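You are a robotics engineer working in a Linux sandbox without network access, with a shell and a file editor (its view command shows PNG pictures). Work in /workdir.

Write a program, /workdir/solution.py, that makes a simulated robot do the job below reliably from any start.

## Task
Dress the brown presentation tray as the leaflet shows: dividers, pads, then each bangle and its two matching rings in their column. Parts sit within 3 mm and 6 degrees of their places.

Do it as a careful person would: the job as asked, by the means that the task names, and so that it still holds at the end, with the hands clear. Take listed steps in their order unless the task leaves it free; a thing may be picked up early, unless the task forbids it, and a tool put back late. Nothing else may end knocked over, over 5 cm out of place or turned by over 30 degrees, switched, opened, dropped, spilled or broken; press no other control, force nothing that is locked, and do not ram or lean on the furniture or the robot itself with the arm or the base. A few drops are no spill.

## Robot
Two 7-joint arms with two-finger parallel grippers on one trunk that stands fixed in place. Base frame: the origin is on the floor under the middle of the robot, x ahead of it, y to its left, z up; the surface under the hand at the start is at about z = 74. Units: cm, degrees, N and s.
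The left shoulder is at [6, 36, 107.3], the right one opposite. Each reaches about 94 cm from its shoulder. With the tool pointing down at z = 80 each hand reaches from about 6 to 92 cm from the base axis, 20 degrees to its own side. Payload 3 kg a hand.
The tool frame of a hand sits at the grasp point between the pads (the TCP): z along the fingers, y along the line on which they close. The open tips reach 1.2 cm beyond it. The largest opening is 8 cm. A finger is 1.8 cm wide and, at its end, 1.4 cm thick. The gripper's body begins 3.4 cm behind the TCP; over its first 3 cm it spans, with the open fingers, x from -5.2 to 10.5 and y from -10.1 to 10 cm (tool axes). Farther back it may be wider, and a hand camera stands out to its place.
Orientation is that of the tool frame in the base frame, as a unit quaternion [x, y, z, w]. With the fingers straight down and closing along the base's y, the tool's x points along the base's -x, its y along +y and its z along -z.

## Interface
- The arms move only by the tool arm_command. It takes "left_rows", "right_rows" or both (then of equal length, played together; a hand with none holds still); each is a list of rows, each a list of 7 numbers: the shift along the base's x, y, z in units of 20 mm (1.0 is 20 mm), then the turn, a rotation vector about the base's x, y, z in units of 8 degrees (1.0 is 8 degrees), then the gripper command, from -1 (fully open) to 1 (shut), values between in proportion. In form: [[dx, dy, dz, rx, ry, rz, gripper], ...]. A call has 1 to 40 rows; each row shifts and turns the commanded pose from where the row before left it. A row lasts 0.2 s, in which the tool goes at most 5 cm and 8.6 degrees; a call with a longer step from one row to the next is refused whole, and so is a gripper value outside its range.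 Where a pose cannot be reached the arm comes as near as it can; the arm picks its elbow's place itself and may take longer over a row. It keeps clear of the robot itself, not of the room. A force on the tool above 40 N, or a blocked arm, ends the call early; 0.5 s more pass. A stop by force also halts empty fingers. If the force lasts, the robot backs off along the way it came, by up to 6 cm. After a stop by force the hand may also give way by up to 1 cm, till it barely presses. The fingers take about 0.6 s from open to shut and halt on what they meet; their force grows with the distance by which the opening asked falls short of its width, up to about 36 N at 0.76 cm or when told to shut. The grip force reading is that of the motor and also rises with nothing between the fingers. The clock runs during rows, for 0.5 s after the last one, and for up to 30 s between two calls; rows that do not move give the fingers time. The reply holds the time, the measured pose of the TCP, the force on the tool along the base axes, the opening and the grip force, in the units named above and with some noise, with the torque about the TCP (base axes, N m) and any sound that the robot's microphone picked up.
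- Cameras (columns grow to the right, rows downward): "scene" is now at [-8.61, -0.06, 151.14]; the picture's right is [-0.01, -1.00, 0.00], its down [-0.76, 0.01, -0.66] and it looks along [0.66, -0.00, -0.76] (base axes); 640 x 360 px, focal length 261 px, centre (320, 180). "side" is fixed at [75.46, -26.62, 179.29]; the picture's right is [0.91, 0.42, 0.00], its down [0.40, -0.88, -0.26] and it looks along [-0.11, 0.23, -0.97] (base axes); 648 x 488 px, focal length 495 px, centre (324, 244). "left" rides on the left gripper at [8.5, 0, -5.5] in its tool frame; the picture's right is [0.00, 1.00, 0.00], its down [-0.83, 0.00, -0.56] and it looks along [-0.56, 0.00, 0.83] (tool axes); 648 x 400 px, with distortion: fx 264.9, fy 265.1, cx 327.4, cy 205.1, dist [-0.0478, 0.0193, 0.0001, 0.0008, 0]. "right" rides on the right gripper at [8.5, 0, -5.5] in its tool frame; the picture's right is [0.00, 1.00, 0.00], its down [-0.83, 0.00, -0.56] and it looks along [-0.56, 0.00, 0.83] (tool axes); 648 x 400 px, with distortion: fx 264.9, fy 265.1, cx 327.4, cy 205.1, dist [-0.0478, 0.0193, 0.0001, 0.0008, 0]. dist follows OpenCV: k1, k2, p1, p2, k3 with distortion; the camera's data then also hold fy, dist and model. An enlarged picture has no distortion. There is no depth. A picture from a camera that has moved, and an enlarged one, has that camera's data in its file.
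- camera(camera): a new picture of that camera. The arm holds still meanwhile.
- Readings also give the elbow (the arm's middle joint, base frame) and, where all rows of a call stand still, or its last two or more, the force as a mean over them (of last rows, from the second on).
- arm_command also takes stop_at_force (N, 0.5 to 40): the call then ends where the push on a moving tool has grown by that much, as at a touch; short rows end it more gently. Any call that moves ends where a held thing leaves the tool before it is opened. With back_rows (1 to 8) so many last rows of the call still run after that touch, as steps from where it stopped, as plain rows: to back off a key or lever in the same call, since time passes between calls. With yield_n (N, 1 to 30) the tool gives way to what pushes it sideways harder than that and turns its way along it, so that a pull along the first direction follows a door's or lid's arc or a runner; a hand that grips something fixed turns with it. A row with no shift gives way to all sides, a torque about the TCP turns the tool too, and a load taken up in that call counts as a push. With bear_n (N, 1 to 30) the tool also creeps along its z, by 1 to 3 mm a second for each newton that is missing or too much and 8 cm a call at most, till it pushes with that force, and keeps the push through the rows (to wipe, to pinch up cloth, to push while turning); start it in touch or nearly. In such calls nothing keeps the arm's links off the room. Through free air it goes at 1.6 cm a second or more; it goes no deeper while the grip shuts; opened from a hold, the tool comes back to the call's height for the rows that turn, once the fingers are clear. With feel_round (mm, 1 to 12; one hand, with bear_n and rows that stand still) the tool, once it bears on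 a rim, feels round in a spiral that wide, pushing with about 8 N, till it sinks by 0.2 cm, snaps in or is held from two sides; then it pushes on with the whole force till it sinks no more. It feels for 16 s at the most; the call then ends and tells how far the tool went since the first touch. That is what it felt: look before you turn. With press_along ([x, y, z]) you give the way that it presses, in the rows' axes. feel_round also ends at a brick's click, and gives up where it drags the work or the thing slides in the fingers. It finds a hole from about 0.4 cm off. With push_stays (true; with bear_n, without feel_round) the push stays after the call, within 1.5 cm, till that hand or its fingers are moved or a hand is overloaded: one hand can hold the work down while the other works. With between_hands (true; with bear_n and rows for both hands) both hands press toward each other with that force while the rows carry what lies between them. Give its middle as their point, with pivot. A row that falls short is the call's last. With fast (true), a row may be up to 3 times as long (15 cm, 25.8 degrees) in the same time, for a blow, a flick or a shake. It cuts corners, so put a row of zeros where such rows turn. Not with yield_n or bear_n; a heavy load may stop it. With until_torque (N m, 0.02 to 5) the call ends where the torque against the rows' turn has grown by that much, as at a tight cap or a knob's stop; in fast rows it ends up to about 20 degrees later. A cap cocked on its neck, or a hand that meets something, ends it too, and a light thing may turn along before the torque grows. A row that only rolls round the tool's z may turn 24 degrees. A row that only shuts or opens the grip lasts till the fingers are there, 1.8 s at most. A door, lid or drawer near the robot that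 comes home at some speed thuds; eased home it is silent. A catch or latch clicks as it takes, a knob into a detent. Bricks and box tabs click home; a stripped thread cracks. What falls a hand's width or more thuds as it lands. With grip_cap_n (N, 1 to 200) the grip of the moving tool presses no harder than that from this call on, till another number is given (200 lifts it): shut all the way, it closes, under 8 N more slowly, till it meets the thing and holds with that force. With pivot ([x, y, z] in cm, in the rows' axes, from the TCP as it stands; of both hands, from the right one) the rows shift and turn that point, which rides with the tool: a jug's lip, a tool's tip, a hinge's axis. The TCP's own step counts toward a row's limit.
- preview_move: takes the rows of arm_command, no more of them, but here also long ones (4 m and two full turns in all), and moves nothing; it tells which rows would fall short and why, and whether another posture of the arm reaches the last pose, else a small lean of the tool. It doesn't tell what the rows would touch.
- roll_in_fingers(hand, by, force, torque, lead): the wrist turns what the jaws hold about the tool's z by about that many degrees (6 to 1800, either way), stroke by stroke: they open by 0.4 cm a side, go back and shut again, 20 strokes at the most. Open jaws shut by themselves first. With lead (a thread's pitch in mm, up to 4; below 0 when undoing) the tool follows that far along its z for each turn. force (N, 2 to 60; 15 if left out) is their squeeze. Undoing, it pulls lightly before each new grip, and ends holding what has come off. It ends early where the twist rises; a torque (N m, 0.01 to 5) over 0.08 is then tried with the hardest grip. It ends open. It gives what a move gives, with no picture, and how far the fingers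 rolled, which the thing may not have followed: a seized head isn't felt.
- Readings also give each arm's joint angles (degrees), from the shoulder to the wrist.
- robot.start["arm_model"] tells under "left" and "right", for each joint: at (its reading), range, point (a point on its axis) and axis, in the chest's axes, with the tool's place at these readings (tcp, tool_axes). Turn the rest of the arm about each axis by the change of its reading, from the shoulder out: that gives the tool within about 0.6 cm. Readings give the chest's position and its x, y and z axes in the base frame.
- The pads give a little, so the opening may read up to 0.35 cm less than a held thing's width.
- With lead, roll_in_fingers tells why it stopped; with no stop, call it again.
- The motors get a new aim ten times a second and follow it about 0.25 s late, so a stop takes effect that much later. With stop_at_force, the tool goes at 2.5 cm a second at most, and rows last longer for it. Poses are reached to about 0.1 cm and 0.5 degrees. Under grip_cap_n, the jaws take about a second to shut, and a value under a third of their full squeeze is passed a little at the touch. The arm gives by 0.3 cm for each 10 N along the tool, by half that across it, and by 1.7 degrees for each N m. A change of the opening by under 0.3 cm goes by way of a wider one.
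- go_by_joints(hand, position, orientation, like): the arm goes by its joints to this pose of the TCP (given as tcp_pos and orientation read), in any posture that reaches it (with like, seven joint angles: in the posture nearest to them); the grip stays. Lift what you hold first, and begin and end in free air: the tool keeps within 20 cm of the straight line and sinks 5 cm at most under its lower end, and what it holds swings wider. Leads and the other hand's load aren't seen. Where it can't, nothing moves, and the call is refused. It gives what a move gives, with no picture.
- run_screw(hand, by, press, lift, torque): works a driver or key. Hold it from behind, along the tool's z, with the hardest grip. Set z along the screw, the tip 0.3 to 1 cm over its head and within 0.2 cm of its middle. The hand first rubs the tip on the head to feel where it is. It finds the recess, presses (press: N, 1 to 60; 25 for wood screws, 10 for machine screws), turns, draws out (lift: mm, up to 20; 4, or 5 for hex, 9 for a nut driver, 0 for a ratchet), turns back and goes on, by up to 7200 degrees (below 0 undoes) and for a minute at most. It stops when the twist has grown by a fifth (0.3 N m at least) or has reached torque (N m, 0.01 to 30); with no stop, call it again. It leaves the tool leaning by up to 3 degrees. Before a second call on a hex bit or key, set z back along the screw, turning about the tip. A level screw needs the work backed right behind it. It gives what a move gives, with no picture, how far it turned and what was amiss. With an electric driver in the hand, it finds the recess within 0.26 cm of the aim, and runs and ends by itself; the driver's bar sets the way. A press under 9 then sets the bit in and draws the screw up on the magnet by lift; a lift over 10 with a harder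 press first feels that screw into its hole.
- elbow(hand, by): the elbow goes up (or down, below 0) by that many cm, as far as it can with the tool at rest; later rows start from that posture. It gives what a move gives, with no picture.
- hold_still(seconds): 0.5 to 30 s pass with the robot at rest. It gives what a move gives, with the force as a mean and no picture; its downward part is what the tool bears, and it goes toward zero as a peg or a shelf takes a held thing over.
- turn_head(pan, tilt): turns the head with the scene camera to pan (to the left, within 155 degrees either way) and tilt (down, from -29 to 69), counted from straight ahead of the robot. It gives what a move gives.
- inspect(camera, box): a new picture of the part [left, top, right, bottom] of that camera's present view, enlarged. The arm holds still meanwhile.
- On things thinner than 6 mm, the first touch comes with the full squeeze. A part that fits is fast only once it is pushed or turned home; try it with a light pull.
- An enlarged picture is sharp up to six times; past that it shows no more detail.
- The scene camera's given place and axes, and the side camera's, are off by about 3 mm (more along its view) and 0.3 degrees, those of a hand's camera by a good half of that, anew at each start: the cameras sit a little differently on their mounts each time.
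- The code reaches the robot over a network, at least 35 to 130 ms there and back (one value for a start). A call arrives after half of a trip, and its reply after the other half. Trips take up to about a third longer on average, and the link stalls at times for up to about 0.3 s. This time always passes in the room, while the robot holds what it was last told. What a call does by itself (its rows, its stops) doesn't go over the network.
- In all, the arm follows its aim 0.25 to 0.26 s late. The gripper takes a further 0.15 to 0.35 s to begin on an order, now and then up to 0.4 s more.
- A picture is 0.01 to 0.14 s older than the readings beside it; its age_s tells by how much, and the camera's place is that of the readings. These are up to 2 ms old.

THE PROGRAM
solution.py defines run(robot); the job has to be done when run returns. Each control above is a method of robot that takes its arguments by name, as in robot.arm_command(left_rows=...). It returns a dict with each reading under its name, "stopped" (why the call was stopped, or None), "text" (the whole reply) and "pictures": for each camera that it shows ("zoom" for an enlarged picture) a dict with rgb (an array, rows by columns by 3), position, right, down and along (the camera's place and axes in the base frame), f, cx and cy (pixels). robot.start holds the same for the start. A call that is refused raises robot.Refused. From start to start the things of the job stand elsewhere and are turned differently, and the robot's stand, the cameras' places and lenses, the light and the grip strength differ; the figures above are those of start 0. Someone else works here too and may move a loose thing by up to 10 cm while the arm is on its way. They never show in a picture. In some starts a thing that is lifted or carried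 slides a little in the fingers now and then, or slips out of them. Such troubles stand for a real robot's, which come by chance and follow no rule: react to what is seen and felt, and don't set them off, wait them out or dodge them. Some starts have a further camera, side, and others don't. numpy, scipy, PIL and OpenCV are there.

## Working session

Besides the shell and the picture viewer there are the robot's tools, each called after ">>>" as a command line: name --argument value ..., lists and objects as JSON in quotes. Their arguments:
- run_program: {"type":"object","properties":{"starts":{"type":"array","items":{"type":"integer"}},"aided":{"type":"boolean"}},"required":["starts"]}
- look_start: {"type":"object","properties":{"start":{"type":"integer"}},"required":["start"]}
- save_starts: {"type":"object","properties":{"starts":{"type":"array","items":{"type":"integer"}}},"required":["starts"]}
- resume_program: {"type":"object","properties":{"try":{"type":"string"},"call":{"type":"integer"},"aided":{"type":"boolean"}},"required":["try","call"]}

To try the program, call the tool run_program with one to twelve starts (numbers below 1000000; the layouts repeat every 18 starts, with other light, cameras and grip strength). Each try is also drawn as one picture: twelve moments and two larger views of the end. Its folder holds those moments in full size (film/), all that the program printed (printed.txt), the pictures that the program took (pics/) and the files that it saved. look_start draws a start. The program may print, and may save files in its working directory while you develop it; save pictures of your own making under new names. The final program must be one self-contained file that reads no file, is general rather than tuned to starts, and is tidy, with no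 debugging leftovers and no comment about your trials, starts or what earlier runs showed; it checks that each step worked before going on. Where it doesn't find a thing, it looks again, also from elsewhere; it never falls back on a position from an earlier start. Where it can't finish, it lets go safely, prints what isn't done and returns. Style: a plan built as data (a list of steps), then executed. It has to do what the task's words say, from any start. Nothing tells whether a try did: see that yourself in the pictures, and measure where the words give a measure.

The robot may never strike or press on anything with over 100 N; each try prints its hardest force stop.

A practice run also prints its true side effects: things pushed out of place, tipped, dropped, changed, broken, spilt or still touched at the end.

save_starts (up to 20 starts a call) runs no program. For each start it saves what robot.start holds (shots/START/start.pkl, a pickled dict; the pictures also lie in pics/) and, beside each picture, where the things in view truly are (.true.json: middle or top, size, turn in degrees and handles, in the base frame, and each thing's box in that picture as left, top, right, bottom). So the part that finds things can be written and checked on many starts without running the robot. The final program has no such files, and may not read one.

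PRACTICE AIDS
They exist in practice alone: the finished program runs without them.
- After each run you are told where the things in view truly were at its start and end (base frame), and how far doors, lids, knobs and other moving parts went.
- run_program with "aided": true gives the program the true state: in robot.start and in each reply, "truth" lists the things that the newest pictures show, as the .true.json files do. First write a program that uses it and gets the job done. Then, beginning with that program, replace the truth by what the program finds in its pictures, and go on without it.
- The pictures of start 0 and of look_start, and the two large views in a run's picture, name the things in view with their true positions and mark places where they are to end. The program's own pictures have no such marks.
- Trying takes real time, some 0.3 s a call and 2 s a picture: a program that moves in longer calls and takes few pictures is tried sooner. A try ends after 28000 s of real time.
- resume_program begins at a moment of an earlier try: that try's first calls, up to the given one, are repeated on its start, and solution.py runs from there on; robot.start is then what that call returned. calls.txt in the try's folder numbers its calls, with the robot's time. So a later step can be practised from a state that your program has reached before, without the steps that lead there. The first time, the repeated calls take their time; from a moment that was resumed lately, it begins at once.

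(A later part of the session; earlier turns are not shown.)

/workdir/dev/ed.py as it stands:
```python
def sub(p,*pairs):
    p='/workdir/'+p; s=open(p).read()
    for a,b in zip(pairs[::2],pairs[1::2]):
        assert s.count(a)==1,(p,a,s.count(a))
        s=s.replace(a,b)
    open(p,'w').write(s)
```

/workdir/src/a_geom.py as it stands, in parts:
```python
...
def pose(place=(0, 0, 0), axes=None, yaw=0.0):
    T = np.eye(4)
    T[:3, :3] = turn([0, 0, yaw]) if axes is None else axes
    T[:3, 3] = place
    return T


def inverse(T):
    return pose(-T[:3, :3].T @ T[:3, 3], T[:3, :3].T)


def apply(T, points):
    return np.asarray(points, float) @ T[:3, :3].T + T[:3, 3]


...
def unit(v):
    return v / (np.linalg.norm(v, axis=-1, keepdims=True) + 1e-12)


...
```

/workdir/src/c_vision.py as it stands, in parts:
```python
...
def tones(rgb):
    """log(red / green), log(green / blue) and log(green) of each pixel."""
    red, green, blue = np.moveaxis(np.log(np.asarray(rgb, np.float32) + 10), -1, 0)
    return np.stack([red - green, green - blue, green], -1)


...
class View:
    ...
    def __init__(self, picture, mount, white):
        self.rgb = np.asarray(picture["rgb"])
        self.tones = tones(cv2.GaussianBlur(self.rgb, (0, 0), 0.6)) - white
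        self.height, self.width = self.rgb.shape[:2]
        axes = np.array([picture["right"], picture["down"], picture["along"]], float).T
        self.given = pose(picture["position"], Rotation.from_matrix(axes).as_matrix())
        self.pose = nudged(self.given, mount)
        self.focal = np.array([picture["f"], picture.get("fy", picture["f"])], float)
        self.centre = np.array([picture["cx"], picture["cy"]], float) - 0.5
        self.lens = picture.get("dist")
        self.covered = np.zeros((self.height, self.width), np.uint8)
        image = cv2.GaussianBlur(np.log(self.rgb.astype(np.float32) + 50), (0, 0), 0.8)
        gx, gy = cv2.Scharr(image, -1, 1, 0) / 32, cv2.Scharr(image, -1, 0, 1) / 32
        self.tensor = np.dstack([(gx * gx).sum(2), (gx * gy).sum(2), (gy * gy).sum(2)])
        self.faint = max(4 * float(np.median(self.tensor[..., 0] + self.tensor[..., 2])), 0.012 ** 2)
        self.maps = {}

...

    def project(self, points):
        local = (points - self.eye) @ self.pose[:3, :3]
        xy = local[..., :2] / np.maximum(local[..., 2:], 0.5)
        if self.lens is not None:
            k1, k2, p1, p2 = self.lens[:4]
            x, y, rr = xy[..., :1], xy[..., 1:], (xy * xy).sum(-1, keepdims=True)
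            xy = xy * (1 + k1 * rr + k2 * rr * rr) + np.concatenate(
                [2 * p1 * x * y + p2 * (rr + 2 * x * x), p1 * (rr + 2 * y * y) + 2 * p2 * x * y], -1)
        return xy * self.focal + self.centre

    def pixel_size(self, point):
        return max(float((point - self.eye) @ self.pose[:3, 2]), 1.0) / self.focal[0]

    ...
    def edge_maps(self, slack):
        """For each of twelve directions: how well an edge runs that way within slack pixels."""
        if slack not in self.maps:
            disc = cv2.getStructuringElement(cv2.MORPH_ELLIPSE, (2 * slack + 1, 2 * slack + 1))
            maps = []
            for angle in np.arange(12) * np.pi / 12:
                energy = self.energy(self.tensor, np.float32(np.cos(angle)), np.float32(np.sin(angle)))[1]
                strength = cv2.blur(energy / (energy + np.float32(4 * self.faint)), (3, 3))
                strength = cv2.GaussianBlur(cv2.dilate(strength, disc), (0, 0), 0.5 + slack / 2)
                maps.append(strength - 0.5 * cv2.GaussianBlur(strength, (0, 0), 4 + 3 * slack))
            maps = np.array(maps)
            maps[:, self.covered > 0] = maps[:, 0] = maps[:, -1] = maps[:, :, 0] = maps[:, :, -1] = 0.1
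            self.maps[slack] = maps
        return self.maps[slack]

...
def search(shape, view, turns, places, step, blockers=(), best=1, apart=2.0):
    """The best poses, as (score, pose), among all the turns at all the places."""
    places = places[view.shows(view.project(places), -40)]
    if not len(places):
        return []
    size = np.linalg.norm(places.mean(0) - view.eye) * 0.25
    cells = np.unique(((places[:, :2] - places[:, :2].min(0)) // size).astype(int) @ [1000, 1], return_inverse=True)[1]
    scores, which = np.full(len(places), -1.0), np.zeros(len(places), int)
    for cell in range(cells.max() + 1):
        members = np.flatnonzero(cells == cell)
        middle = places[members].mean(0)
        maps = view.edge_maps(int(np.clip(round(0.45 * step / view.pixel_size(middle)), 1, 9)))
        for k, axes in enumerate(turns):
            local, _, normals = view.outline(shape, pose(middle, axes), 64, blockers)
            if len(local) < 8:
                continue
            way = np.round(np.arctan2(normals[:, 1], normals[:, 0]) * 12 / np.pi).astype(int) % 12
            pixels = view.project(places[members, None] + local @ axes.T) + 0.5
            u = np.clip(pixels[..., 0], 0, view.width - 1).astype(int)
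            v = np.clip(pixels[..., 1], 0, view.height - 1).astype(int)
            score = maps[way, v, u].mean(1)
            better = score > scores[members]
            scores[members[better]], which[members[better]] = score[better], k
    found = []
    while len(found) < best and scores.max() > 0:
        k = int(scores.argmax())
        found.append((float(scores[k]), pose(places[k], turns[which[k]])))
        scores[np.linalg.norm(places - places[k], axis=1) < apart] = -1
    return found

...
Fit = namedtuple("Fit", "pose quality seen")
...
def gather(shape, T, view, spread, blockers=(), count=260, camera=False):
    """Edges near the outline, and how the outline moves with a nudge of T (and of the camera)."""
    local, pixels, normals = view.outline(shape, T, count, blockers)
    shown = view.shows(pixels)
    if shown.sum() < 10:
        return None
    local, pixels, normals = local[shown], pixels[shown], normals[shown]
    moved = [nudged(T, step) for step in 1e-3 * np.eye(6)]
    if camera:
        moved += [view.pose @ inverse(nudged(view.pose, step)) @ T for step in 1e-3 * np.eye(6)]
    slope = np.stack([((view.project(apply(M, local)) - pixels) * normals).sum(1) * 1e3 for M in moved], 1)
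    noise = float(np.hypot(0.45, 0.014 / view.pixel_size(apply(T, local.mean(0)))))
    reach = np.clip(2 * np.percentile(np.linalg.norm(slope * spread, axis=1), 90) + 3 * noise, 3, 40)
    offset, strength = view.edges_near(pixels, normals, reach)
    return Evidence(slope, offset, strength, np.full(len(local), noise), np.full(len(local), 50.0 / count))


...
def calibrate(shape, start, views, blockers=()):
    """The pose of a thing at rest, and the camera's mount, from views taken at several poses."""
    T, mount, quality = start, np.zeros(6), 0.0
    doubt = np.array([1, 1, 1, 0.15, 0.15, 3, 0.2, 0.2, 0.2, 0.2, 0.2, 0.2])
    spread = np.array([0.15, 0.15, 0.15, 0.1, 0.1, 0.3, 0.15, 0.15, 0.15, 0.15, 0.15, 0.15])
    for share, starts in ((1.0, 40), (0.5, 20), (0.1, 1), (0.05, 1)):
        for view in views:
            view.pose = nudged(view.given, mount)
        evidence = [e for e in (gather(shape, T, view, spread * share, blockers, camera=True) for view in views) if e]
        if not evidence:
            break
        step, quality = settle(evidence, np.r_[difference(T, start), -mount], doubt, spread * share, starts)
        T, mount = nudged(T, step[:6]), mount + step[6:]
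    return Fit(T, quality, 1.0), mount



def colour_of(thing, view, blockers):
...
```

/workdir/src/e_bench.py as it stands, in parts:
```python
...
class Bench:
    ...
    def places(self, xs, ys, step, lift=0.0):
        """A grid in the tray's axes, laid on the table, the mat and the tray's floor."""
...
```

```bash
cd /workdir; cat src/g_job.py; cat dev/hook.py dev/build.sh dev/lib.py dev/ed.py dev/t10.py
```

```text
# ------------------------------------------------------------------ the plan

# goal: the part's pose in the tray's axes; needs: the steps that have to be done before
Step = namedtuple("Step", "name kind colour goal needs")


def make_plan():
    """The leaflet's steps. Each column has a bangle in one row and its two rings in the other."""
    columns = [("left", PITCH, "red", PITCH / 2), ("middle", 0.0, "yellow", -PITCH / 2), ("right", -PITCH, "green", PITCH / 2)]
    sides = [("left", 1), ("right", -1)]
    plan = [Step("long divider", LONG, "pink", pose(yaw=90), [])]
    plan += [Step(f"{side} short divider", SHORT, "pink", pose([0, s * PITCH / 2, 0]), ["long divider"]) for side, s in sides]
    dividers = [step.name for step in plan]
    plan += [Step(f"{name} bangle pad", BANGLE_PAD, "cream", pose([x, y, 0]), dividers) for name, y, _, x in columns]
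    plan += [Step(f"{name} ring pad", RING_PAD, "cream", pose([-x, y, 0]), dividers) for name, y, _, x in columns]
    plan += [Step(f"{colour} bangle", BANGLE, colour, pose([x, y, PAD_HEIGHT + BANGLE.rest]), [f"{name} bangle pad"])
             for name, y, colour, x in columns]
    plan += [Step(f"{side} {colour} ring", RING, colour, pose([-x, y + s * PEG_OFFSET, PAD_HEIGHT + RING.rest]), [f"{name} ring pad"])
             for name, y, colour, x in columns for side, s in sides]
    return plan


# ------------------------------------------------------------------ doing it

ATTEMPTS = 5
CARRY_HEIGHT = 5.5                      # of the lowest point of a load, over the tray's floor
TOLERANCE = (0.25, 4.0)                 # cm and degrees

# Over its place: the height of a thing's origin where it first can touch something.
ENTRY = {LONG.name: RIM, SHORT.name: RIM, BANGLE_PAD.name: DIVIDER_HEIGHT, RING_PAD.name: DIVIDER_HEIGHT,
         BANGLE.name: 2.2, RING.name: 3.0}


class Job:
    def __init__(self, robot, plan):
        self.hands = [Hand(robot, "left"), Hand(robot, "right")]
        self.bench = Bench(robot, plan)
        self.planner = Planner(self.bench, self.hands)

    # Getting about.

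    def travel(self, hand, target, hang=TIPS + 1.5):
        """Takes the hand to the target, high enough for what hangs below it; the other hand makes way."""
        for other in self.hands:
            if other is not hand:
                self.park(other)
        height = self.bench.tray.place[2] + CARRY_HEIGHT + hang
        hand.go(*self.planner.route(hand, target, height), stride=3.5 if hand.opening else 2.5, rest=2)

    def park(self, hand):
        if np.linalg.norm(hand.place - hand.home[:3, 3]) > 2:
            if self.bench.tray:
                hand.go(*self.planner.route(hand, hand.home, self.bench.tray.place[2] + 14))
            else:
                hand.go(shifted(hand.aim, UP * max(hand.home[2, 3] - 10 - hand.place[2], 0)), hand.home)

    def clear_view(self):
        for hand in self.hands:
            self.park(hand)

    # Finding things.

    def measure_tray(self, hand):
        """Looks at the tray from several sides, which also tells how the hand's camera sits."""
        bench, views = self.bench, []
        hand.opening = WIDEST
        for distance, yaw, lean in ((21, 75 * hand.sign, 0), (24, 0, 0), (19, -75 * hand.sign, 0), (19, -110 * hand.sign, 24)):
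            H = self.planner.viewpoint(hand, bench.tray.place + RIM * UP, distance, yaw, lean)
            if H is not None and hand.can_follow([H]):
                self.travel(hand, H)
                views.append(hand.look())
        if len(views) < 2:
            raise Trouble(f"the {hand.side} hand can't look at the tray")
        contents = list(bench.placed.values())
        rough = refine(TRAY.shape, bench.tray.pose, views, (0.8, 0.8, 0.4, 0.1, 0.1, 1.0), contents)
        level = pose(rough.pose[:3, 3], yaw=yaw_of(rough.pose))
        fit, mount = calibrate(TRAY.shape, level, views, contents)
        if fit.quality < CREDIBLE:
            raise Trouble(f"the {hand.side} hand doesn't see the tray where the head does")
        hand.tray, hand.mount = fit.pose, mount

    def prepare(self):
        self.clear_view()
        overview = self.bench.find_tray()
        for hand in self.hands:
            self.measure_tray(hand)
            self.bench.correct(hand.tray, overview)
        self.clear_view()
        self.bench.survey(DIVIDERS + PADS + BANDS)

    def sight(self, thing, view):
        """Where the view shows the thing, or None. It may have been moved."""
        bench, kind = self.bench, thing.kind
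        blockers = bench.blockers(thing)
        step = 0.2 if kind is RING else 0.3
        for radius, any_way in ((2.0, False), (12.0, False), (4.0, True)):
            places = thing.place + grid(span(-radius, radius, step), span(-radius, radius, step), [-1.5, 0, 1.5] if any_way else [0])
            found = spot(kind, view, places, step, blockers, 2 if radius < 3 else 5, any_way)
            found = [seen for seen in found if seen.colour == thing.colour]
            if found and found[0].quality > (0.5 if radius < 3 else 0.45):
                return found[0]
        return None

    def find(self, step):
        """A loose thing for the step: one that is known, or else one that a new look shows."""
        bench = self.bench
        if bench.missing(step.kind, step.colour) > 0:
            self.clear_view()
            bench.survey((step.kind,))
        things = bench.matching(step.kind, step.colour)
        if not things:
            raise Trouble("it isn't to be seen")
        goal = apply(bench.tray.pose, step.goal[:3, 3])
        return min(things, key=lambda thing: np.linalg.norm(thing.place - goal))

    # Taking a thing.

    def choose(self, thing, goal):
        moves, end = self.planner.first_leg(thing, goal)
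        for move in moves[:8]:
            if move.hand.can_follow([shifted(move.pick, 8 * UP), move.pick, shifted(move.pick, 6 * UP), shifted(move.put, 6 * UP), move.put]):
                return move, end
        raise Trouble("no hand can bring it there")

    def approach(self, thing, goal):
        """Brings a hand close over the thing, looking on the way. Gives the move and where it ends."""
        for _ in range(4):
            move, end = self.choose(thing, goal)
            hand, kind = move.hand, thing.kind
            hand.opening = WIDEST
            self.travel(hand, shifted(move.pick, 9 * UP))
            far = hand.look()
            seen = self.sight(thing, far)
            if not seen:
                self.bench.loose.remove(thing)
                raise Trouble("it isn't where it was")
            change = difference(thing.pose, nearest_copy(kind, seen.pose, thing.pose))
            thing.pose = seen.pose
            if np.linalg.norm(change[:3]) > 2 or np.linalg.norm(change[3:]) > 10:
                continue
            like = move.pick @ inverse(move.grasp.taking)
            hand.opening = move.grasp.wide
            hand.go(shifted(nearest_copy(kind, thing.pose, like) @ move.grasp.taking, 4 * UP), rest=3)
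            near, blockers = hand.look(), self.bench.blockers(thing)
            fit = refine(kind.shape, thing.pose, [far, near], (0.3, 0.3, 0.5, 3, 3, 2), blockers)
            if refine(kind.shape, fit.pose, [near], (0.05, 0.05, 0.05, 0.5, 0.5, 0.5), blockers).quality > CREDIBLE:
                thing.pose = nearest_copy(kind, fit.pose, like)
                return move._replace(pick=thing.pose @ move.grasp.taking), end
        raise Trouble("it doesn't show clearly")

    def take(self, thing, move):
        hand, grasp = move.hand, move.grasp
        hand.go(shifted(move.pick, 3 * UP))
        if hand.feel(move.pick) and hand.place[2] > move.pick[2, 3] + 0.3:
            self.planner.blocked.append(move.pick)
            raise Trouble("the fingers met something on the way down")
        hand.grip(0)
        if not grasp.width - 0.45 < hand.width < grasp.width + 0.3 or hand.width < 0.12:
            self.planner.blocked.append(move.pick)
            raise Trouble(f"the fingers closed to {hand.width} cm")

    # Putting it down.

    def check_hold(self, hand, grasp):
        if hand.width < max(grasp.width - 0.7, 0.12):
            raise Trouble("it slipped out of the fingers")

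    def line_up(self, thing, move, held, goal):
        """Looks at the thing in the fingers and at the tray under it. Gives its pose in the hand, and the goal."""
        hand, bench, kind = move.hand, self.bench, thing.kind
        view = hand.look()
        self.check_hold(hand, move.grasp)
        doubt = np.array((0.4, 0.1, 0.4, 0.5, 3, 0.3) if kind in DIVIDERS else (0.3, 0.3, 0.3, 3, 3, 3))
        fit = max((refine(kind.shape, hand.pose @ held, [view], doubt * wider) for wider in (1, 3)), key=lambda fit: fit.quality)
        if fit.quality > CREDIBLE:
            held = inverse(hand.pose) @ nearest_copy(kind, fit.pose, hand.pose @ held) if not kind.period else inverse(hand.pose) @ fit.pose
        thing.pose = hand.pose @ held
        contents = [other for other in bench.blockers() if other is not bench.tray]
        tray = refine(TRAY.shape, hand.tray, [view], (0.1, 0.1, 0.05, 0.05, 0.05, 0.1), contents)
        return held, (tray.pose if tray.quality > CREDIBLE else hand.tray) @ inverse(bench.tray.pose) @ goal

    def press_home(self, hand, grasp, target):
        """Lowers a close-fitting thing into its place, feeling round where it stands on an edge."""
        hand.feel(shifted(target, -0.4 * UP), 5)
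        for reach in (2, 3, 4):
            self.check_hold(hand, grasp)
            if hand.place[2] < target[2, 3] + 0.25:
                return True
            hand.play([hand.aim] * 2, bear_n=8, feel_round=reach, press_along=[0, 0, -1])
        return hand.place[2] < target[2, 3] + 0.25

    def put(self, thing, move, goal, fitted):
        """Carries the thing to the goal and lets go of it there."""
        hand, grasp, kind = move.hand, move.grasp, thing.kind
        held = inverse(grasp.frame)
        like = move.put @ held
        hang = move.put[2, 3] - like[2, 3] + kind.rest
        over = shifted(move.put, UP * (self.bench.tray.place[2] + CARRY_HEIGHT + hang - move.put[2, 3]))
        self.travel(hand, over, hang)
        for _ in range(3):
            held, place = self.line_up(thing, move, held, goal)
            target = nearest_copy(kind, place, like) @ inverse(held)
            entry = shifted(target, UP * ((ENTRY[kind.name] if fitted else 0.5) + 0.5))
            hand.go(shifted(target, UP * max(hand.aim[2, 3] - target[2, 3], entry[2, 3] - target[2, 3])), entry, stride=1.5, rest=1)
            if fitted and kind not in BANDS:
                done = self.press_home(hand, grasp, target)
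            else:
                hand.feel(shifted(target, -0.2 * UP), 3)
                done = hand.place[2] < target[2, 3] + (1.9 if fitted else 0.6)
            self.check_hold(hand, grasp)
            if done:
                break
            hand.go(shifted(hand.aim, UP * (over[2, 3] - hand.aim[2, 3])), stride=1.5, rest=2)
        else:
            raise Trouble("it doesn't go into its place")
        thing.pose = nearest_copy(kind, goal, like)
        hand.grip(grasp.slack)
        hand.go(shifted(hand.aim, 3 * UP), stride=1.0)
        hand.opening = WIDEST
        hand.go(shifted(hand.aim, 4 * UP), rest=3)

    def in_place(self, step, thing, hand, views):
        """Measures a thing that should be in its place."""
        goal = hand.tray @ step.goal
        fit = refine(step.kind.shape, goal, views, (0.3, 0.3, 0.4, 4, 4, 2), self.bench.blockers(thing))
        error = difference(goal, nearest_copy(step.kind, fit.pose, goal))
        thing.pose, thing.quality = fit.pose, fit.quality
        return fit.quality > CREDIBLE and np.linalg.norm(error[:3]) < TOLERANCE[0] and np.linalg.norm(error[3:]) < TOLERANCE[1]

    def attempt(self, step):
        bench = self.bench
        thing = self.find(step)
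        goal = bench.tray.pose @ step.goal
        for _ in range(2):
            move, end = self.approach(thing, goal)
            self.take(thing, move)
            self.put(thing, move, end, end is goal)
            if end is goal:
                if not self.in_place(step, thing, move.hand, [move.hand.look()]):
                    raise Trouble("it doesn't sit right")
                bench.loose.remove(thing)
                bench.placed[step.name] = thing
                return

    def recover(self):
        for hand in self.hands:
            if hand.place[2] < self.bench.tray.place[2] + 12:
                hand.grip(min(hand.width + 0.8, WIDEST))
                hand.go(shifted(hand.aim, 6 * UP), stride=1.0)

    def do(self, step):
        for _ in range(ATTEMPTS):
            if step.name in self.bench.placed or any(name not in self.bench.placed for name in step.needs):
                return
            try:
                self.attempt(step)
            except Trouble as trouble:
                print(f"{step.name}: {trouble}")
                self.recover()


def run(robot):
    plan = make_plan()
    job = Job(robot, plan)
    job.prepare()
    for step in plan:
        job.do(step)
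    job.clear_view()
    undone = [step.name for step in plan if step.name not in job.bench.placed]
    print("Not done: " + ", ".join(undone) if undone else "The tray is dressed.")


# ---------------- DEV HOOK (not part of the final program)
import time as _time, traceback as _tb, pickle as _pk
_LOG = open("log.txt", "w")
np.set_printoptions(precision=2, suppress=True, linewidth=200)
_S = {"t": 0, "truth": [], "n": 0, "pic": 0}
def _log(*a):
    _LOG.write(f"[{_S['n']} {_S['t']:.0f}s] " + " ".join(str(x) for x in a) + "\n"); _LOG.flush()
def _p(T):
    return f"{T[:3,3]} yaw {yaw_of(T):.1f} tilt {tilt_of(T):.1f}"
def _true(kind, T):
    mid = apply(T, (kind.shape.low + kind.shape.high) / 2 * [1, 1, 1])
    c = [t for t in _S["truth"] if t["name"].endswith(kind.name)]
    if not c: return ""
    t = min(c, key=lambda t: np.linalg.norm(np.array(t["centre"]) - mid))
    return f"est-true {mid - np.array(t['centre'])}"
class _Robot:
    def __init__(s, r): s._r = r; s.start = r.start; s.Refused = r.Refused
    def __getattr__(s, k):
        f = getattr(s._r, k)
        def call(**kw):
            _S["n"] += 1
            r = f(**kw)
            _S["t"] = r.get("time_s", _S["t"])
            if r.get("truth"): _S["truth"] = r["truth"] if isinstance(r["truth"], list) else r["truth"].get("things", [])
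            if r.get("stopped") and "as much as was asked" not in r["stopped"]: _log("STOP", r["stopped"][:260])
            if "feel_round" in kw: _log("feel:", r["text"].split("\n")[-1][:300])
            if k == "preview_move" and "fall short" in r["text"]: _log("preview", r["text"][:200])
            snd = [l for l in r.get("text", "").split("\n") if "sound" in l.lower() or "heard" in l.lower()]
            if snd: _log("SOUND", snd)
            return r
        return call
def _wrap(cls, name, after):
    f = getattr(cls, name)
    def g(self, *a, **k):
        r = f(self, *a, **k); after(self, r, *a, **k); return r
    setattr(cls, name, g)
_refine = refine
def refine(shape, *a, **k):
    f = _refine(shape, *a, **k); _S.setdefault("fits", []).append(f); del _S["fits"][:-6]; return f
def _q(n): return [round(f.quality, 2) for f in _S["fits"][-n:]]
_wrap(Bench, "find_tray", lambda s, r: _log("tray", _p(s.tray.pose), "mat", s.mat and _p(s.mat.pose), "leaflet", s.leaflet and _p(s.leaflet.pose)))
_wrap(Job, "measure_tray", lambda s, r, h: _log("calib", h.side, _p(h.tray), h.mount, _q(1)))
_wrap(Bench, "survey", lambda s, r, *a, **k: _log("survey", len(s.loose), "; ".join(f"{t.colour[0]} {t.kind.name} {np.round(t.place,1)} {t.quality:.2f}" for t in s.loose if t.kind in a[0])))
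_wrap(Job, "choose", lambda s, r, t, g: _log("  choose", r[0].hand.side, f"cost {r[0].cost:.1f}/{r[0].grasp.cost:.1f} pick", _p(r[0].pick), "put", _p(r[0].put), "" if r[1] is g else "RELAY"))
_wrap(Job, "sight", lambda s, r, t, v: _log("  sight", r and (f"{_p(r.pose)} q {r.quality:.2f} moved {r.place - t.place} " + _true(t.kind, r.pose))))
_wrap(Job, "approach", lambda s, r, t, g: _log("  near", _p(t.pose), _q(2), _true(t.kind, t.pose)))
_wrap(Job, "take", lambda s, r, t, m: _log("  took w", m.hand.width, "err", difference(m.pick, m.hand.pose), "f", m.hand.force))
_wrap(Job, "line_up", lambda s, r, t, m, h, g: _log("  held", difference(inverse(m.grasp.frame), r[0]), "w", m.hand.width, _q(3), "goal", (r[1] - m.hand.tray @ inverse(s.bench.tray.pose) @ g)[:3, 3], _true(t.kind, t.pose)))
_wrap(Hand, "feel", lambda s, r, T, *a: _log("    feel", r, "off", s.place - T[:3, 3], "f", s.force, "m", s.moment))
_wrap(Job, "press_home", lambda s, r, h, g, T: _log("  pressed", r, "off", h.place - T[:3, 3], difference(T, h.pose)[3:], "f", h.force, "m", h.moment))
_wrap(Job, "in_place", lambda s, r, st, t, h, v: _log("  in_place", st.name, r, difference(h.tray @ st.goal, nearest_copy(t.kind, t.pose, h.tray @ st.goal)), f"q {t.quality:.2f}", _true(t.kind, t.pose)))
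_att = Job.attempt
def _attempt(self, step):
    _log("STEP", step.name, f"cpu {_time.process_time():.0f}")
    try: return _att(self, step)
    except Trouble as e:
        _log("TROUBLE", e); _S["troubles"] = _S.get("troubles", 0) + 1
        if _S["troubles"] >= DEV.get("troubles", 99): raise SystemError("dev stop")
        raise
Job.attempt = _attempt
DEV = {}
#EXTRA
_run = run
def run(robot):
    try: _run(_Robot(robot))
    except Exception:
        _log(_tb.format_exc()); print(_tb.format_exc()[-300:])
    _log("END cpu", _time.process_time())
#!/bin/bash
# build.sh [dev ["extra python"]]
cd /workdir
cat src/[a-y]_*.py > solution.py
if [ "$1" = dev ]; then python - "$2" <<'PY'
import sys
open('/workdir/solution.py','a').write(open('/workdir/dev/hook.py').read().replace('#EXTRA',sys.argv[1]))
PY
fi
python -m py_compile solution.py && wc -l solution.py
import json,glob,os,pickle,time
from PIL import Image
import cv2
for _f in sorted(glob.glob('/workdir/src/[a-y]_*.py')): exec(compile(open(_f).read(),_f,'exec'))
np.set_printoptions(precision=2,suppress=True,linewidth=160)
def load(f):
    p=json.load(open(f.replace('.png','.json'))); p['rgb']=np.array(Image.open(f).convert('RGB')); return p
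def truth(s):
    th={}
    for f in glob.glob(f'/workdir/shots/{s%18}/pics/*.true.json'):
        for t in json.load(open(f))['things']: th[(t['name'],tuple(t['centre']))]=t
    return list(th.values())
def tray_true(s): return np.array([t for t in truth(s) if t['name']=='long divider'][0]['centre'])+[-9.4,27.5,-1.0]
def draw(view,items,col=(0,255,0)):
    im=np.zeros((400,648,3),np.uint8); im[:view.height,:view.width]=view.rgb[:400]
    im[:view.height,:view.width][view.covered[:400]>0]//=2
    for sh,T in items:
        for q in view.outline(sh,T,200)[1]:
            if np.abs(q).max()<5000: cv2.circle(im,tuple(np.round(q).astype(int)),0,col,-1)
    return im
def sheet(ims,f='/workdir/dev/m1.png',cols=3,scale=1):
    ims=list(ims)
    while len(ims)%cols: ims.append(ims[0]*0)
    a=np.vstack([np.hstack(ims[i:i+cols]) for i in range(0,len(ims),cols)])
    if scale!=1: a=cv2.resize(a,None,fx=scale,fy=scale,interpolation=cv2.INTER_AREA)
    Image.fromarray(a).save(f)
def view_of(f,mount=None):
    d=os.path.dirname(f); cam=os.path.basename(f)[:-4].split('_')[1]; cam='scene' if cam=='zoom' else cam
    return View(load(f),np.zeros(6) if mount is None else np.array(mount),white_of(load(f'{d}/000_{cam}.png')))
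def crop(view,items,centre,half=60,z=4):
    c=np.round(view.project(np.array(centre,float))).astype(int); x0=int(np.clip(c[0]-half,0,view.width-2*half)); y0=int(np.clip(c[1]-half,0,view.height-2*half))
    im=cv2.resize(view.rgb[y0:y0+2*half,x0:x0+2*half],None,fx=z,fy=z,interpolation=cv2.INTER_CUBIC)
    for sh,T in items:
        for q in view.outline(sh,T,400)[1]:
            if np.abs(q).max()<5000: cv2.circle(im,tuple(np.round((q-[x0,y0]+.5)*z-.5).astype(int)),1,(0,255,0),-1)
    return im
def sub(p,*pairs):
    p='/workdir/'+p; s=open(p).read()
    for a,b in zip(pairs[::2],pairs[1::2]):
        assert s.count(a)==1,(p,a,s.count(a))
        s=s.replace(a,b)
    open(p,'w').write(s)
from lib import *
import cProfile,pstats
d='/workdir/runs/009_start0/pics/'
class R:
    start={'pictures':{'scene':load(d+'000_scene.png')}}
    q=['034_scene','035_zoom','036_zoom','038_zoom','040_zoom','042_zoom','044_zoom']
    def camera(s,camera): return {'pictures':{'scene':load(d+s.q.pop(0)+'.png')}}
    def inspect(s,camera,box): return {'pictures':{'zoom':load(d+s.q.pop(0)+'.png')}}
b=Bench(R(),make_plan()); ov=view_of(d+'004_scene.png')
b.tray=Thing(TRAY,pose([67.41,.15,75.49])); b.find_furniture(ov); b.correct(pose([67.44,.05,75.49]),ov)
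pr=cProfile.Profile(); pr.runcall(b.survey,DIVIDERS+PADS+BANDS)
pstats.Stats(pr).sort_stats('cumtime').print_stats(16)
print(len(b.loose),[(t.kind.name[:6],round(t.quality,2)) for t in b.loose])
sheet([draw(view_of(d+z+'_zoom.png',b.mount),[(t.kind.shape,t.pose) for t in b.loose])[:360] for z in ('035','036','038','040','042','044')],scale=.8)
```

```bash
cd /workdir; cat runs/009_start0/log.txt | cut -c1-330; ls runs/009_start0 runs/009_start0/pics | grep -v json | tr '\n' ' '; sed -n 1,200p runs/009_start0/calls.txt | cut -c1-150 | head -90
```

```text
[4 5s] tray [67.41  0.15 75.49] yaw -0.2 tilt 0.0 mat [65.32 -0.21 73.99] yaw 0.0 tilt 0.0 leaflet [83.44  0.28 74.27] yaw 0.1 tilt 26.2
[16 26s] calib left [67.44  0.05 75.49] yaw 0.1 tilt 0.1 [ 0.12  0.07 -0.04 -0.06 -0.09  0.02] [0.55]
[17 26s] preview right hand would fall short: row 1 (row 1: the arm would meet the other arm; short by 5.2 cm and 4.0 degrees; no clear posture reaches the last pose from here; it does with the tool turned by [15.0, 0
[18 26s] preview right hand would fall short: row 1 (row 1: the arm would meet the other arm; short by 5.3 cm and 3.0 degrees; no clear posture reaches the last pose from here; it does with the tool turned by [15.0, -
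[25 39s] calib right [67.41  0.09 75.4 ] yaw -0.0 tilt 0.0 [-0.02 -0.1  -0.    0.1  -0.03  0.01] [0.69]
[33 44s] survey 18 p short divider [ 73.6 -27.4  74.9] 0.77; c bangle pad [65.2 37.8 74.6] 0.77; y bangle [74.2 18.1 75.5] 0.76; p short divider [ 70.8 -27.5  74.8] 0.74; c bangle pad [65.5 19.  74.3] 0.70; c bangle pad [46.5 20.  73.5] 0.67; c ring pad [54.3 39.7 74.6] 0.64; g bangle [84.  27.4 74.7] 0.64; c ring pad [56.  18.9
[33 44s] STEP long divider cpu 65
[34 44s]   choose right cost 0.6/0.0 pick [ 77.04 -27.39  76.97] yaw 89.3 tilt 1.5 put [67.41  0.09 77.5 ] yaw 90.0 tilt 0.0 
[36 102s]   sight [ 76.78 -28.23  75.42] yaw 90.0 tilt 2.6 q 0.90 moved [-0.21 -0.83  0.54] est-true [-0.08 -0.77  0.16]
[38 105s]   near [ 76.78 -28.5   75.52] yaw 90.0 tilt 3.1 [0.87, 0.86] est-true [-0.08 -1.05  0.27]
[40 109s]     feel False off [ 0.04  0.03 -0.01] f [0.9 0.  0.7] m [-0.04 -0.03  0.06]
[41 110s]   took w 0.23 err [ 0.03 -0.08  0.03 -0.14  0.09 -0.03] f [1.7 0.1 0.3]
[43 115s]   held [-0.52  0.11  0.07  1.19 -1.48  0.02] w 0.23 [0.86, 0.88, 0.89] goal [ 0.03 -0.03 -0.01] est-true [-0.08 -1.56  0.29]
[45 119s]     feel True off [-0.04 -0.02  1.7 ] f [ 0.  -0.9  1.1] m [0.16 0.01 0.04]
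[46 136s] feel: head pan, tilt: [-0.4, 49.0]
[47 153s] feel: head pan, tilt: [-0.4, 49.0]
[48 169s] feel: head pan, tilt: [-0.4, 49.0]
[48 169s]   pressed False off [-0.24  0.26  1.17] [-0.2  -0.24  0.23] f [ 0.2 -0.2  7.1] m [ 0.05 -0.01 -0.24]
[50 171s]   held [-0.48  0.09 -0.28  1.22 -6.76 -0.09] w 0.23 [0.87, 0.87, 0.21] goal [0. 0. 0.] est-true [-0.07 -1.7  -0.18]
[52 175s]     feel True off [-0.05  0.09  1.28] f [ 0.7 -0.6  1.2] m [0.12 0.   0.01]
[53 192s] feel: head pan, tilt: [-0.4, 49.0]
[54 209s] feel: head pan, tilt: [-0.4, 49.0]
[55 226s] feel: head pan, tilt: [-0.4, 49.0]
[55 226s]   pressed False off [-0.17  0.09  0.83] [-0.09  0.01 -1.05] f [0.3 3.1 7.3] m [0.03 0.   0.11]
[57 227s]   held [-0.76  0.08 -0.67  1.18 -9.09  0.06] w 0.23 [0.88, 0.89, 0.17] goal [0. 0. 0.] est-true [-0.05 -2.2  -0.52]
[59 231s]     feel True off [-0.01 -0.13  0.96] f [ 0.1 -0.8  1.7] m [ 0.13  0.01 -0.03]
[60 248s] feel: head pan, tilt: [-0.4, 49.0]
[61 265s] feel: head pan, tilt: [-0.4, 49.0]
[62 282s] feel: head pan, tilt: [-0.4, 49.0]
[62 282s]   pressed False off [ 0.04 -0.02  0.46] [ 0.38 -0.07  0.93] f [-1.8  1.1  7.5] m [-0.05  0.06 -0.13]
[63 284s] TROUBLE it doesn't go into its place
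[65 287s] STEP long divider cpu 68
[66 287s]   choose right cost 0.7/0.0 pick [67.25 -0.33 82.13] yaw 90.1 tilt 2.3 put [67.41  0.09 77.5 ] yaw 90.0 tilt 0.0 
[68 289s]   sight [65.19 -4.99 79.95] yaw 90.6 tilt 6.6 q 0.59 moved [-2.06 -4.74 -0.08] est-true [-0.87 -7.43  4.59]
[69 289s]   choose right cost 0.7/0.0 pick [65.42 -5.06 82.03] yaw 90.6 tilt 6.6 put [67.41  0.09 77.5 ] yaw 90.0 tilt 0.0 
[71 304s]   sight [67.3 -4.8 79.7] yaw 89.8 tilt 4.1 q 0.51 moved [ 2.11  0.19 -0.25] est-true [ 1.01 -7.19  4.35]
[72 304s]   choose right cost 0.7/0.0 pick [67.15 -4.78 81.79] yaw 89.8 tilt 4.1 put [67.41  0.09 77.5 ] yaw 90.0 tilt 0.0 
[74 307s]   sight [65.27 -0.31 78.84] yaw 90.6 tilt 4.4 q 0.51 moved [-2.03  4.49 -0.86] est-true [-0.84 -2.69  3.49]
[75 307s]   choose right cost 0.7/0.0 pick [65.43 -0.28 80.93] yaw 90.6 tilt 4.4 put [67.41  0.09 77.5 ] yaw 90.0 tilt 0.0 
[77 322s]   sight [67.06  0.45 79.13] yaw 89.7 tilt 4.6 q 0.48 moved [1.79 0.77 0.28] est-true [ 0.76 -1.92  3.77]
[79 336s]   near [67.14  0.52 79.27] yaw 89.9 tilt 4.4 [0.22, 0.44] est-true [ 0.85 -1.88  3.92]
[81 341s]     feel False off [ 0.06  0.03 -0.05] f [ 0.   0.1 -0.4] m [0.01 0.03 0.  ]
[82 342s] TROUBLE the fingers closed to 0.02 cm
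[84 345s] STEP long divider cpu 111
[85 345s]   choose right cost 3.7/0.0 pick [66.98  0.52 81.37] yaw 89.9 tilt 4.4 put [67.41  0.09 77.5 ] yaw 90.0 tilt 0.0 
[87 348s]   sight [67.16  2.48 78.94] yaw 89.9 tilt 2.9 q 0.54 moved [ 0.02  1.97 -0.34] est-true [0.9  0.09 3.59]
[89 350s]   near [67.43  2.6  79.8 ] yaw 90.0 tilt 3.5 [0.46, 0.48] est-true [1.16 0.16 4.45]
[91 355s]     feel False off [ 0.    0.1  -0.06] f [ 0.8 -0.1 -0.8] m [ 0.01  0.02 -0.06]
[92 356s] TROUBLE the fingers closed to 0.0 cm
[94 359s] STEP long divider cpu 114
[95 359s]   choose right cost 6.7/0.0 pick [67.32  2.53 81.89] yaw 90.0 tilt 3.5 put [67.41  0.09 77.5 ] yaw 90.0 tilt 0.0 
[97 363s]   sight [65.1  -4.99 79.38] yaw 90.7 tilt 5.6 q 0.59 moved [-2.33 -7.59 -0.42] est-true [-0.98 -7.36  4.02]
[98 363s]   choose right cost 0.7/0.0 pick [65.3  -4.93 81.47] yaw 90.7 tilt 5.6 put [67.41  0.09 77.5 ] yaw 90.0 tilt 0.0 
[100 375s]   sight [67.36 -3.46 79.03] yaw 89.7 tilt 4.2 q 0.50 moved [ 2.26  1.53 -0.35] est-true [ 1.08 -5.83  3.67]
[101 375s]   choose right cost 0.7/0.0 pick [67.22 -3.42 81.12] yaw 89.7 tilt 4.2 put [67.41  0.09 77.5 ] yaw 90.0 tilt 0.0 
[103 378s]   sight [67.22 -2.99 78.65] yaw 89.9 tilt 2.1 q 0.58 moved [-0.14  0.47 -0.37] est-true [ 0.98 -5.37  3.3 ]
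[105 380s]   near [67.51 -2.84 78.81] yaw 90.0 tilt 3.2 [0.5, 0.51] est-true [ 1.26 -5.29  3.46]
[107 385s]     feel False off [ 0.01 -0.02  0.1 ] f [ 0.5  0.1 -0.1] m [0.02 0.01 0.01]
[108 386s] TROUBLE the fingers closed to 0.0 cm
[108 386s] Traceback (most recent call last):
  File "solution.py", line 1325, in _attempt
    try: return _att(self, step)
                ~~~~^^^^^^^^^^^^
  File "solution.py", line 1234, in attempt
    self.take(thing, move)
    ~~~~~~~~~^^^^^^^^^^^^^
  File "solution.py", line 1305, in g
    r = f(self, *a, **k); after(self, r, *a, **k); return r
  File "solution.py", line 1158, in take
    raise Trouble(f"the fingers closed to {hand.width} cm")
<run_path>.Trouble: the fingers closed to 0.0 cm

During handling of the above exception, another exception occurred:

Traceback (most recent call last):
  File "solution.py", line 1335, in run
    try: _run(_Robot(robot))
         ~~~~^^^^^^^^^^^^^^^
  File "solution.py", line 1265, in run
    job.do(step)
    ~~~~~~^^^^^^
  File "solution.py", line 1254, in do
    self.attempt(step)
    ~~~~~~~~~~~~^^^^^^
  File "solution.py", line 1328, in _attempt
    if _S["troubles"] >= DEV.get("troubles", 99): raise SystemError("dev stop")
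                                                  ^^^^^^^^^^^^^^^^^^^^^^^^^^^^^
SystemError: dev stop

[108 386s] END cpu 129.946190905
runs/009_start0: calls.txt film film.png log.txt pics printed.txt solution.py  runs/009_start0/pics: 000_left.png 000_right.png 000_scene.png 000_side.png 004_scene.png 005_zoom.png 009_left.png 013_left.png 016_left.png 020_left.png 027_right.png 031_right.png 034_scene.png 035_zoom.png 036_zoom.png 038_zoom.png 040_zoom.png 042_zoom.png 044_zoom.png 049_right.png 052_right.png 058_right.png 069_right.png 079_right.png 093_right.png 097_right.png 100_right.png 104_right.png 106_right.png 115_right.png 117_right.png 126_right.png 129_right.png 133_right.png 135_right.png 1 3.0 s arm_command
2 5.2 s arm_command
3 5.2 s camera
4 8.7 s inspect
5 10.8 s preview_move
6 15.6 s arm_command
7 15.7 s camera
8 15.8 s preview_move
9 19.4 s arm_command
10 19.4 s camera
11 19.6 s preview_move
12 22.9 s arm_command
13 22.9 s camera
14 23.0 s preview_move
15 25.5 s arm_command
16 25.6 s camera
17 26.3 s preview_move
18 26.4 s preview_move
19 26.4 s preview_move
20 31.6 s arm_command
21 36.2 s arm_command
22 36.2 s camera
23 36.4 s preview_move
24 38.9 s arm_command
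25 39.0 s camera
26 44.5 s arm_command
27 44.5 s camera
28 44.6 s inspect
29 53.1 s inspect
30 62.8 s inspect
31 74.2 s inspect
32 81.7 s inspect
33 89.2 s inspect
34 97.9 s preview_move
35 102.2 s arm_command
36 102.2 s camera
37 104.7 s arm_command
38 104.7 s camera
39 105.8 s arm_command
40 109.1 s arm_command
41 110.3 s arm_command
42 114.8 s arm_command
43 114.8 s camera
44 116.7 s arm_command
45 118.8 s arm_command
46 135.9 s arm_command
47 152.6 s arm_command
48 169.4 s arm_command
49 170.9 s arm_command
50 171.0 s camera
51 172.6 s arm_command
52 175.0 s arm_command
53 192.2 s arm_command
54 208.9 s arm_command
55 225.6 s arm_command
56 227.2 s arm_command
57 227.2 s camera
58 228.8 s arm_command
59 231.2 s arm_command
60 248.3 s arm_command
61 265.1 s arm_command
62 281.8 s arm_command
63 283.6 s arm_command
64 285.0 s arm_command
65 287.0 s arm_command
66 287.3 s preview_move
67 288.9 s arm_command
68 288.9 s camera
69 302.6 s preview_move
70 304.1 s arm_command
71 304.2 s camera
72 305.6 s preview_move
73 307.2 s arm_command
74 307.3 s camera
75 320.8 s preview_move
76 322.4 s arm_command
77 322.4 s camera
78 336.4 s arm_command
79 336.5 s camera
80 337.5 s arm_command
81 340.9 s arm_command
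82 342.0 s arm_command
83 343.2 s arm_command
84 345.1 s arm_command
85 346.5 s preview_move
86 347.9 s arm_command
87 347.9 s camera
88 350.4 s arm_command
89 350.5 s camera
90 351.6 s arm_command
```

View /workdir/start0/pics/000_side.png

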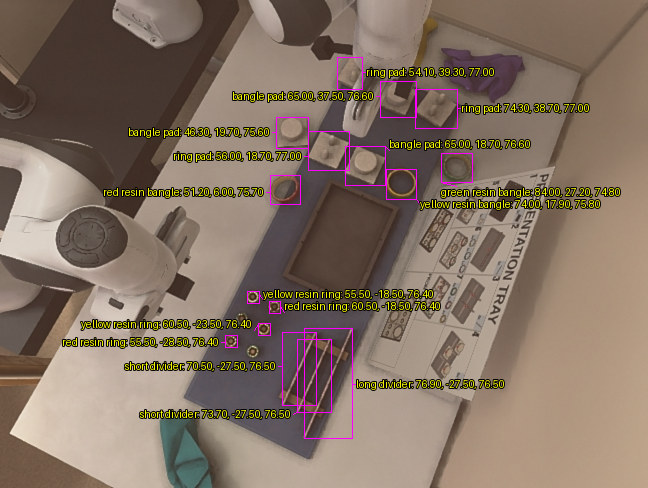

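```bash
cd /workdir/dev; cp -r ../src /tmp/src_009; python - <<'E'
from ed import sub
sub('src/c_vision.py',
'''        self.rgb = np.asarray(picture["rgb"])
        self.tones = tones(cv2.GaussianBlur(self.rgb, (0, 0), 0.6)) - white
        self.height, self.width = self.rgb.shape[:2]
''','''        self.rgb = np.asarray(picture["rgb"], np.uint8)
        self.height, self.width = self.rgb.shape[:2]
        self.lens = np.array([[picture["f"], 0, picture["cx"] - 0.5],
                              [0, picture.get("fy", picture["f"]), picture["cy"] - 0.5], [0, 0, 1]], float)
        if picture.get("dist") is not None:
            maps = cv2.initUndistortRectifyMap(self.lens, np.array(picture["dist"], float), None, self.lens,
                                               (self.width, self.height), cv2.CV_32FC1)
            self.rgb = cv2.remap(self.rgb, *maps, cv2.INTER_LANCZOS4, borderMode=cv2.BORDER_REPLICATE)
        self.tones = tones(cv2.GaussianBlur(self.rgb, (0, 0), 0.6)) - white
''',
'''        self.focal = np.array([picture["f"], picture.get("fy", picture["f"])], float)
        self.centre = np.array([picture["cx"], picture["cy"]], float) - 0.5
        self.lens = picture.get("dist")
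''','',
'''    def project(self, points):
        local = (points - self.eye) @ self.pose[:3, :3]
        xy = local[..., :2] / np.maximum(local[..., 2:], 0.5)
        if self.lens is not None:
            k1, k2, p1, p2 = self.lens[:4]
            x, y, rr = xy[..., :1], xy[..., 1:], (xy * xy).sum(-1, keepdims=True)
            xy = xy * (1 + k1 * rr + k2 * rr * rr) + np.concatenate(
                [2 * p1 * x * y + p2 * (rr + 2 * x * x), p1 * (rr + 2 * y * y) + 2 * p2 * x * y], -1)
        return xy * self.focal + self.centre
''','''    def rays(self, vectors):
        """Homogeneous pixels."""
        return vectors @ (self.pose[:3, :3] @ self.lens.T)

    def project(self, points):
        rays = self.rays(points - self.eye)
        return rays[..., :2] / np.maximum(rays[..., 2:], 0.1)
''',
'1.0) / self.focal[0]','1.0) / self.lens[0, 0]',
'''            self.maps[slack] = maps
''','''            self.maps[slack] = maps.reshape(-1, self.width)
''',
'''        """For each of twelve directions: how well an edge runs that way within slack pixels."""''',
'''        """For twelve directions, one under the other: how well an edge runs that way within slack pixels."""''',
'''        middle = places[members].mean(0)
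''','''        middle, rays = places[members].mean(0), view.rays(places[members] - view.eye).astype(np.float32)
''',
'''            pixels = view.project(places[members, None] + local @ axes.T) + 0.5
            u = np.clip(pixels[..., 0], 0, view.width - 1).astype(int)
            v = np.clip(pixels[..., 1], 0, view.height - 1).astype(int)
            score = maps[way, v, u].mean(1)
''','''            u, v, depth = (np.add.outer(a, b) for a, b in zip(rays.T, view.rays(local @ axes.T).T.astype(np.float32)))
            depth = np.maximum(depth, np.float32(0.1))
            v = np.clip(v / depth, 0, view.height - 1) + (way * view.height).astype(np.float32)
            score = cv2.remap(maps, u / depth, v, cv2.INTER_NEAREST, borderMode=cv2.BORDER_REPLICATE).mean(1)
''',
'''    size = np.linalg.norm(places.mean(0) - view.eye) * 0.25
''','''    size = min(np.linalg.norm(places.mean(0) - view.eye) * 0.3, 100 * step)
''',
'''    noise = float(np.hypot''','''    if shape.high[1] < 0.2 and abs(unit(apply(inverse(T), view.eye))[1]) < 0.25:
        slope[:, [0, 2, 4]] = 0         # a plate seen edge-on shows only where its plane is
    noise = float(np.hypot''',
'''    return Fit(T, quality, 1.0), mount


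''','''    return Fit(T, quality, 1.0), mount

''')
E
python t10.py | cut -c1-150 | grep -v '^$' | head -30
```

```text
         2234089 function calls (2234079 primitive calls) in 29.068 seconds
   Ordered by: cumulative time
   List reduced from 379 to 16 due to restriction <16>
   ncalls  tottime  percall  cumtime  percall filename:lineno(function)
        1    0.005    0.005   29.069   29.069 /workdir/src/e_bench.py:95(survey)
       36    0.037    0.001   28.104    0.781 /workdir/src/c_vision.py:264(spot)
      195    0.024    0.000   14.550    0.075 /workdir/src/c_vision.py:199(refine)
       36    1.036    0.029   12.389    0.344 /workdir/src/c_vision.py:125(search)
     2060    0.246    0.000    9.435    0.005 /workdir/src/c_vision.py:113(outline)
      585    3.607    0.006    7.920    0.014 /workdir/src/c_vision.py:181(settle)
     1170    0.008    0.000    6.235    0.005 /workdir/src/c_vision.py:205(<genexpr>)
      585    0.142    0.000    6.227    0.011 /workdir/src/c_vision.py:162(gather)
   125838    5.700    0.000    5.700    0.000 {method 'reduce' of 'numpy.ufunc' objects}
     6519    2.435    0.000    5.671    0.001 /workdir/src/a_geom.py:174(hides)
     2060    1.073    0.001    5.513    0.003 /workdir/src/a_geom.py:188(outline)
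     4459    0.035    0.000    3.664    0.001 /workdir/src/b_parts.py:90(hides)
    47445    0.084    0.000    3.658    0.000 {method 'max' of 'numpy.ndarray' objects}
      585    0.457    0.001    2.286    0.004 /workdir/src/c_vision.py:98(edges_near)
     3230    2.027    0.001    2.027    0.001 {remap}
18 [('short ', 0.77), ('bangle', 0.77), ('bangle', 0.76), ('short ', 0.74), ('bangle', 0.72), ('bangle', 0.68), ('ring p', 0.66), ('bangle', 0.64), ('
```

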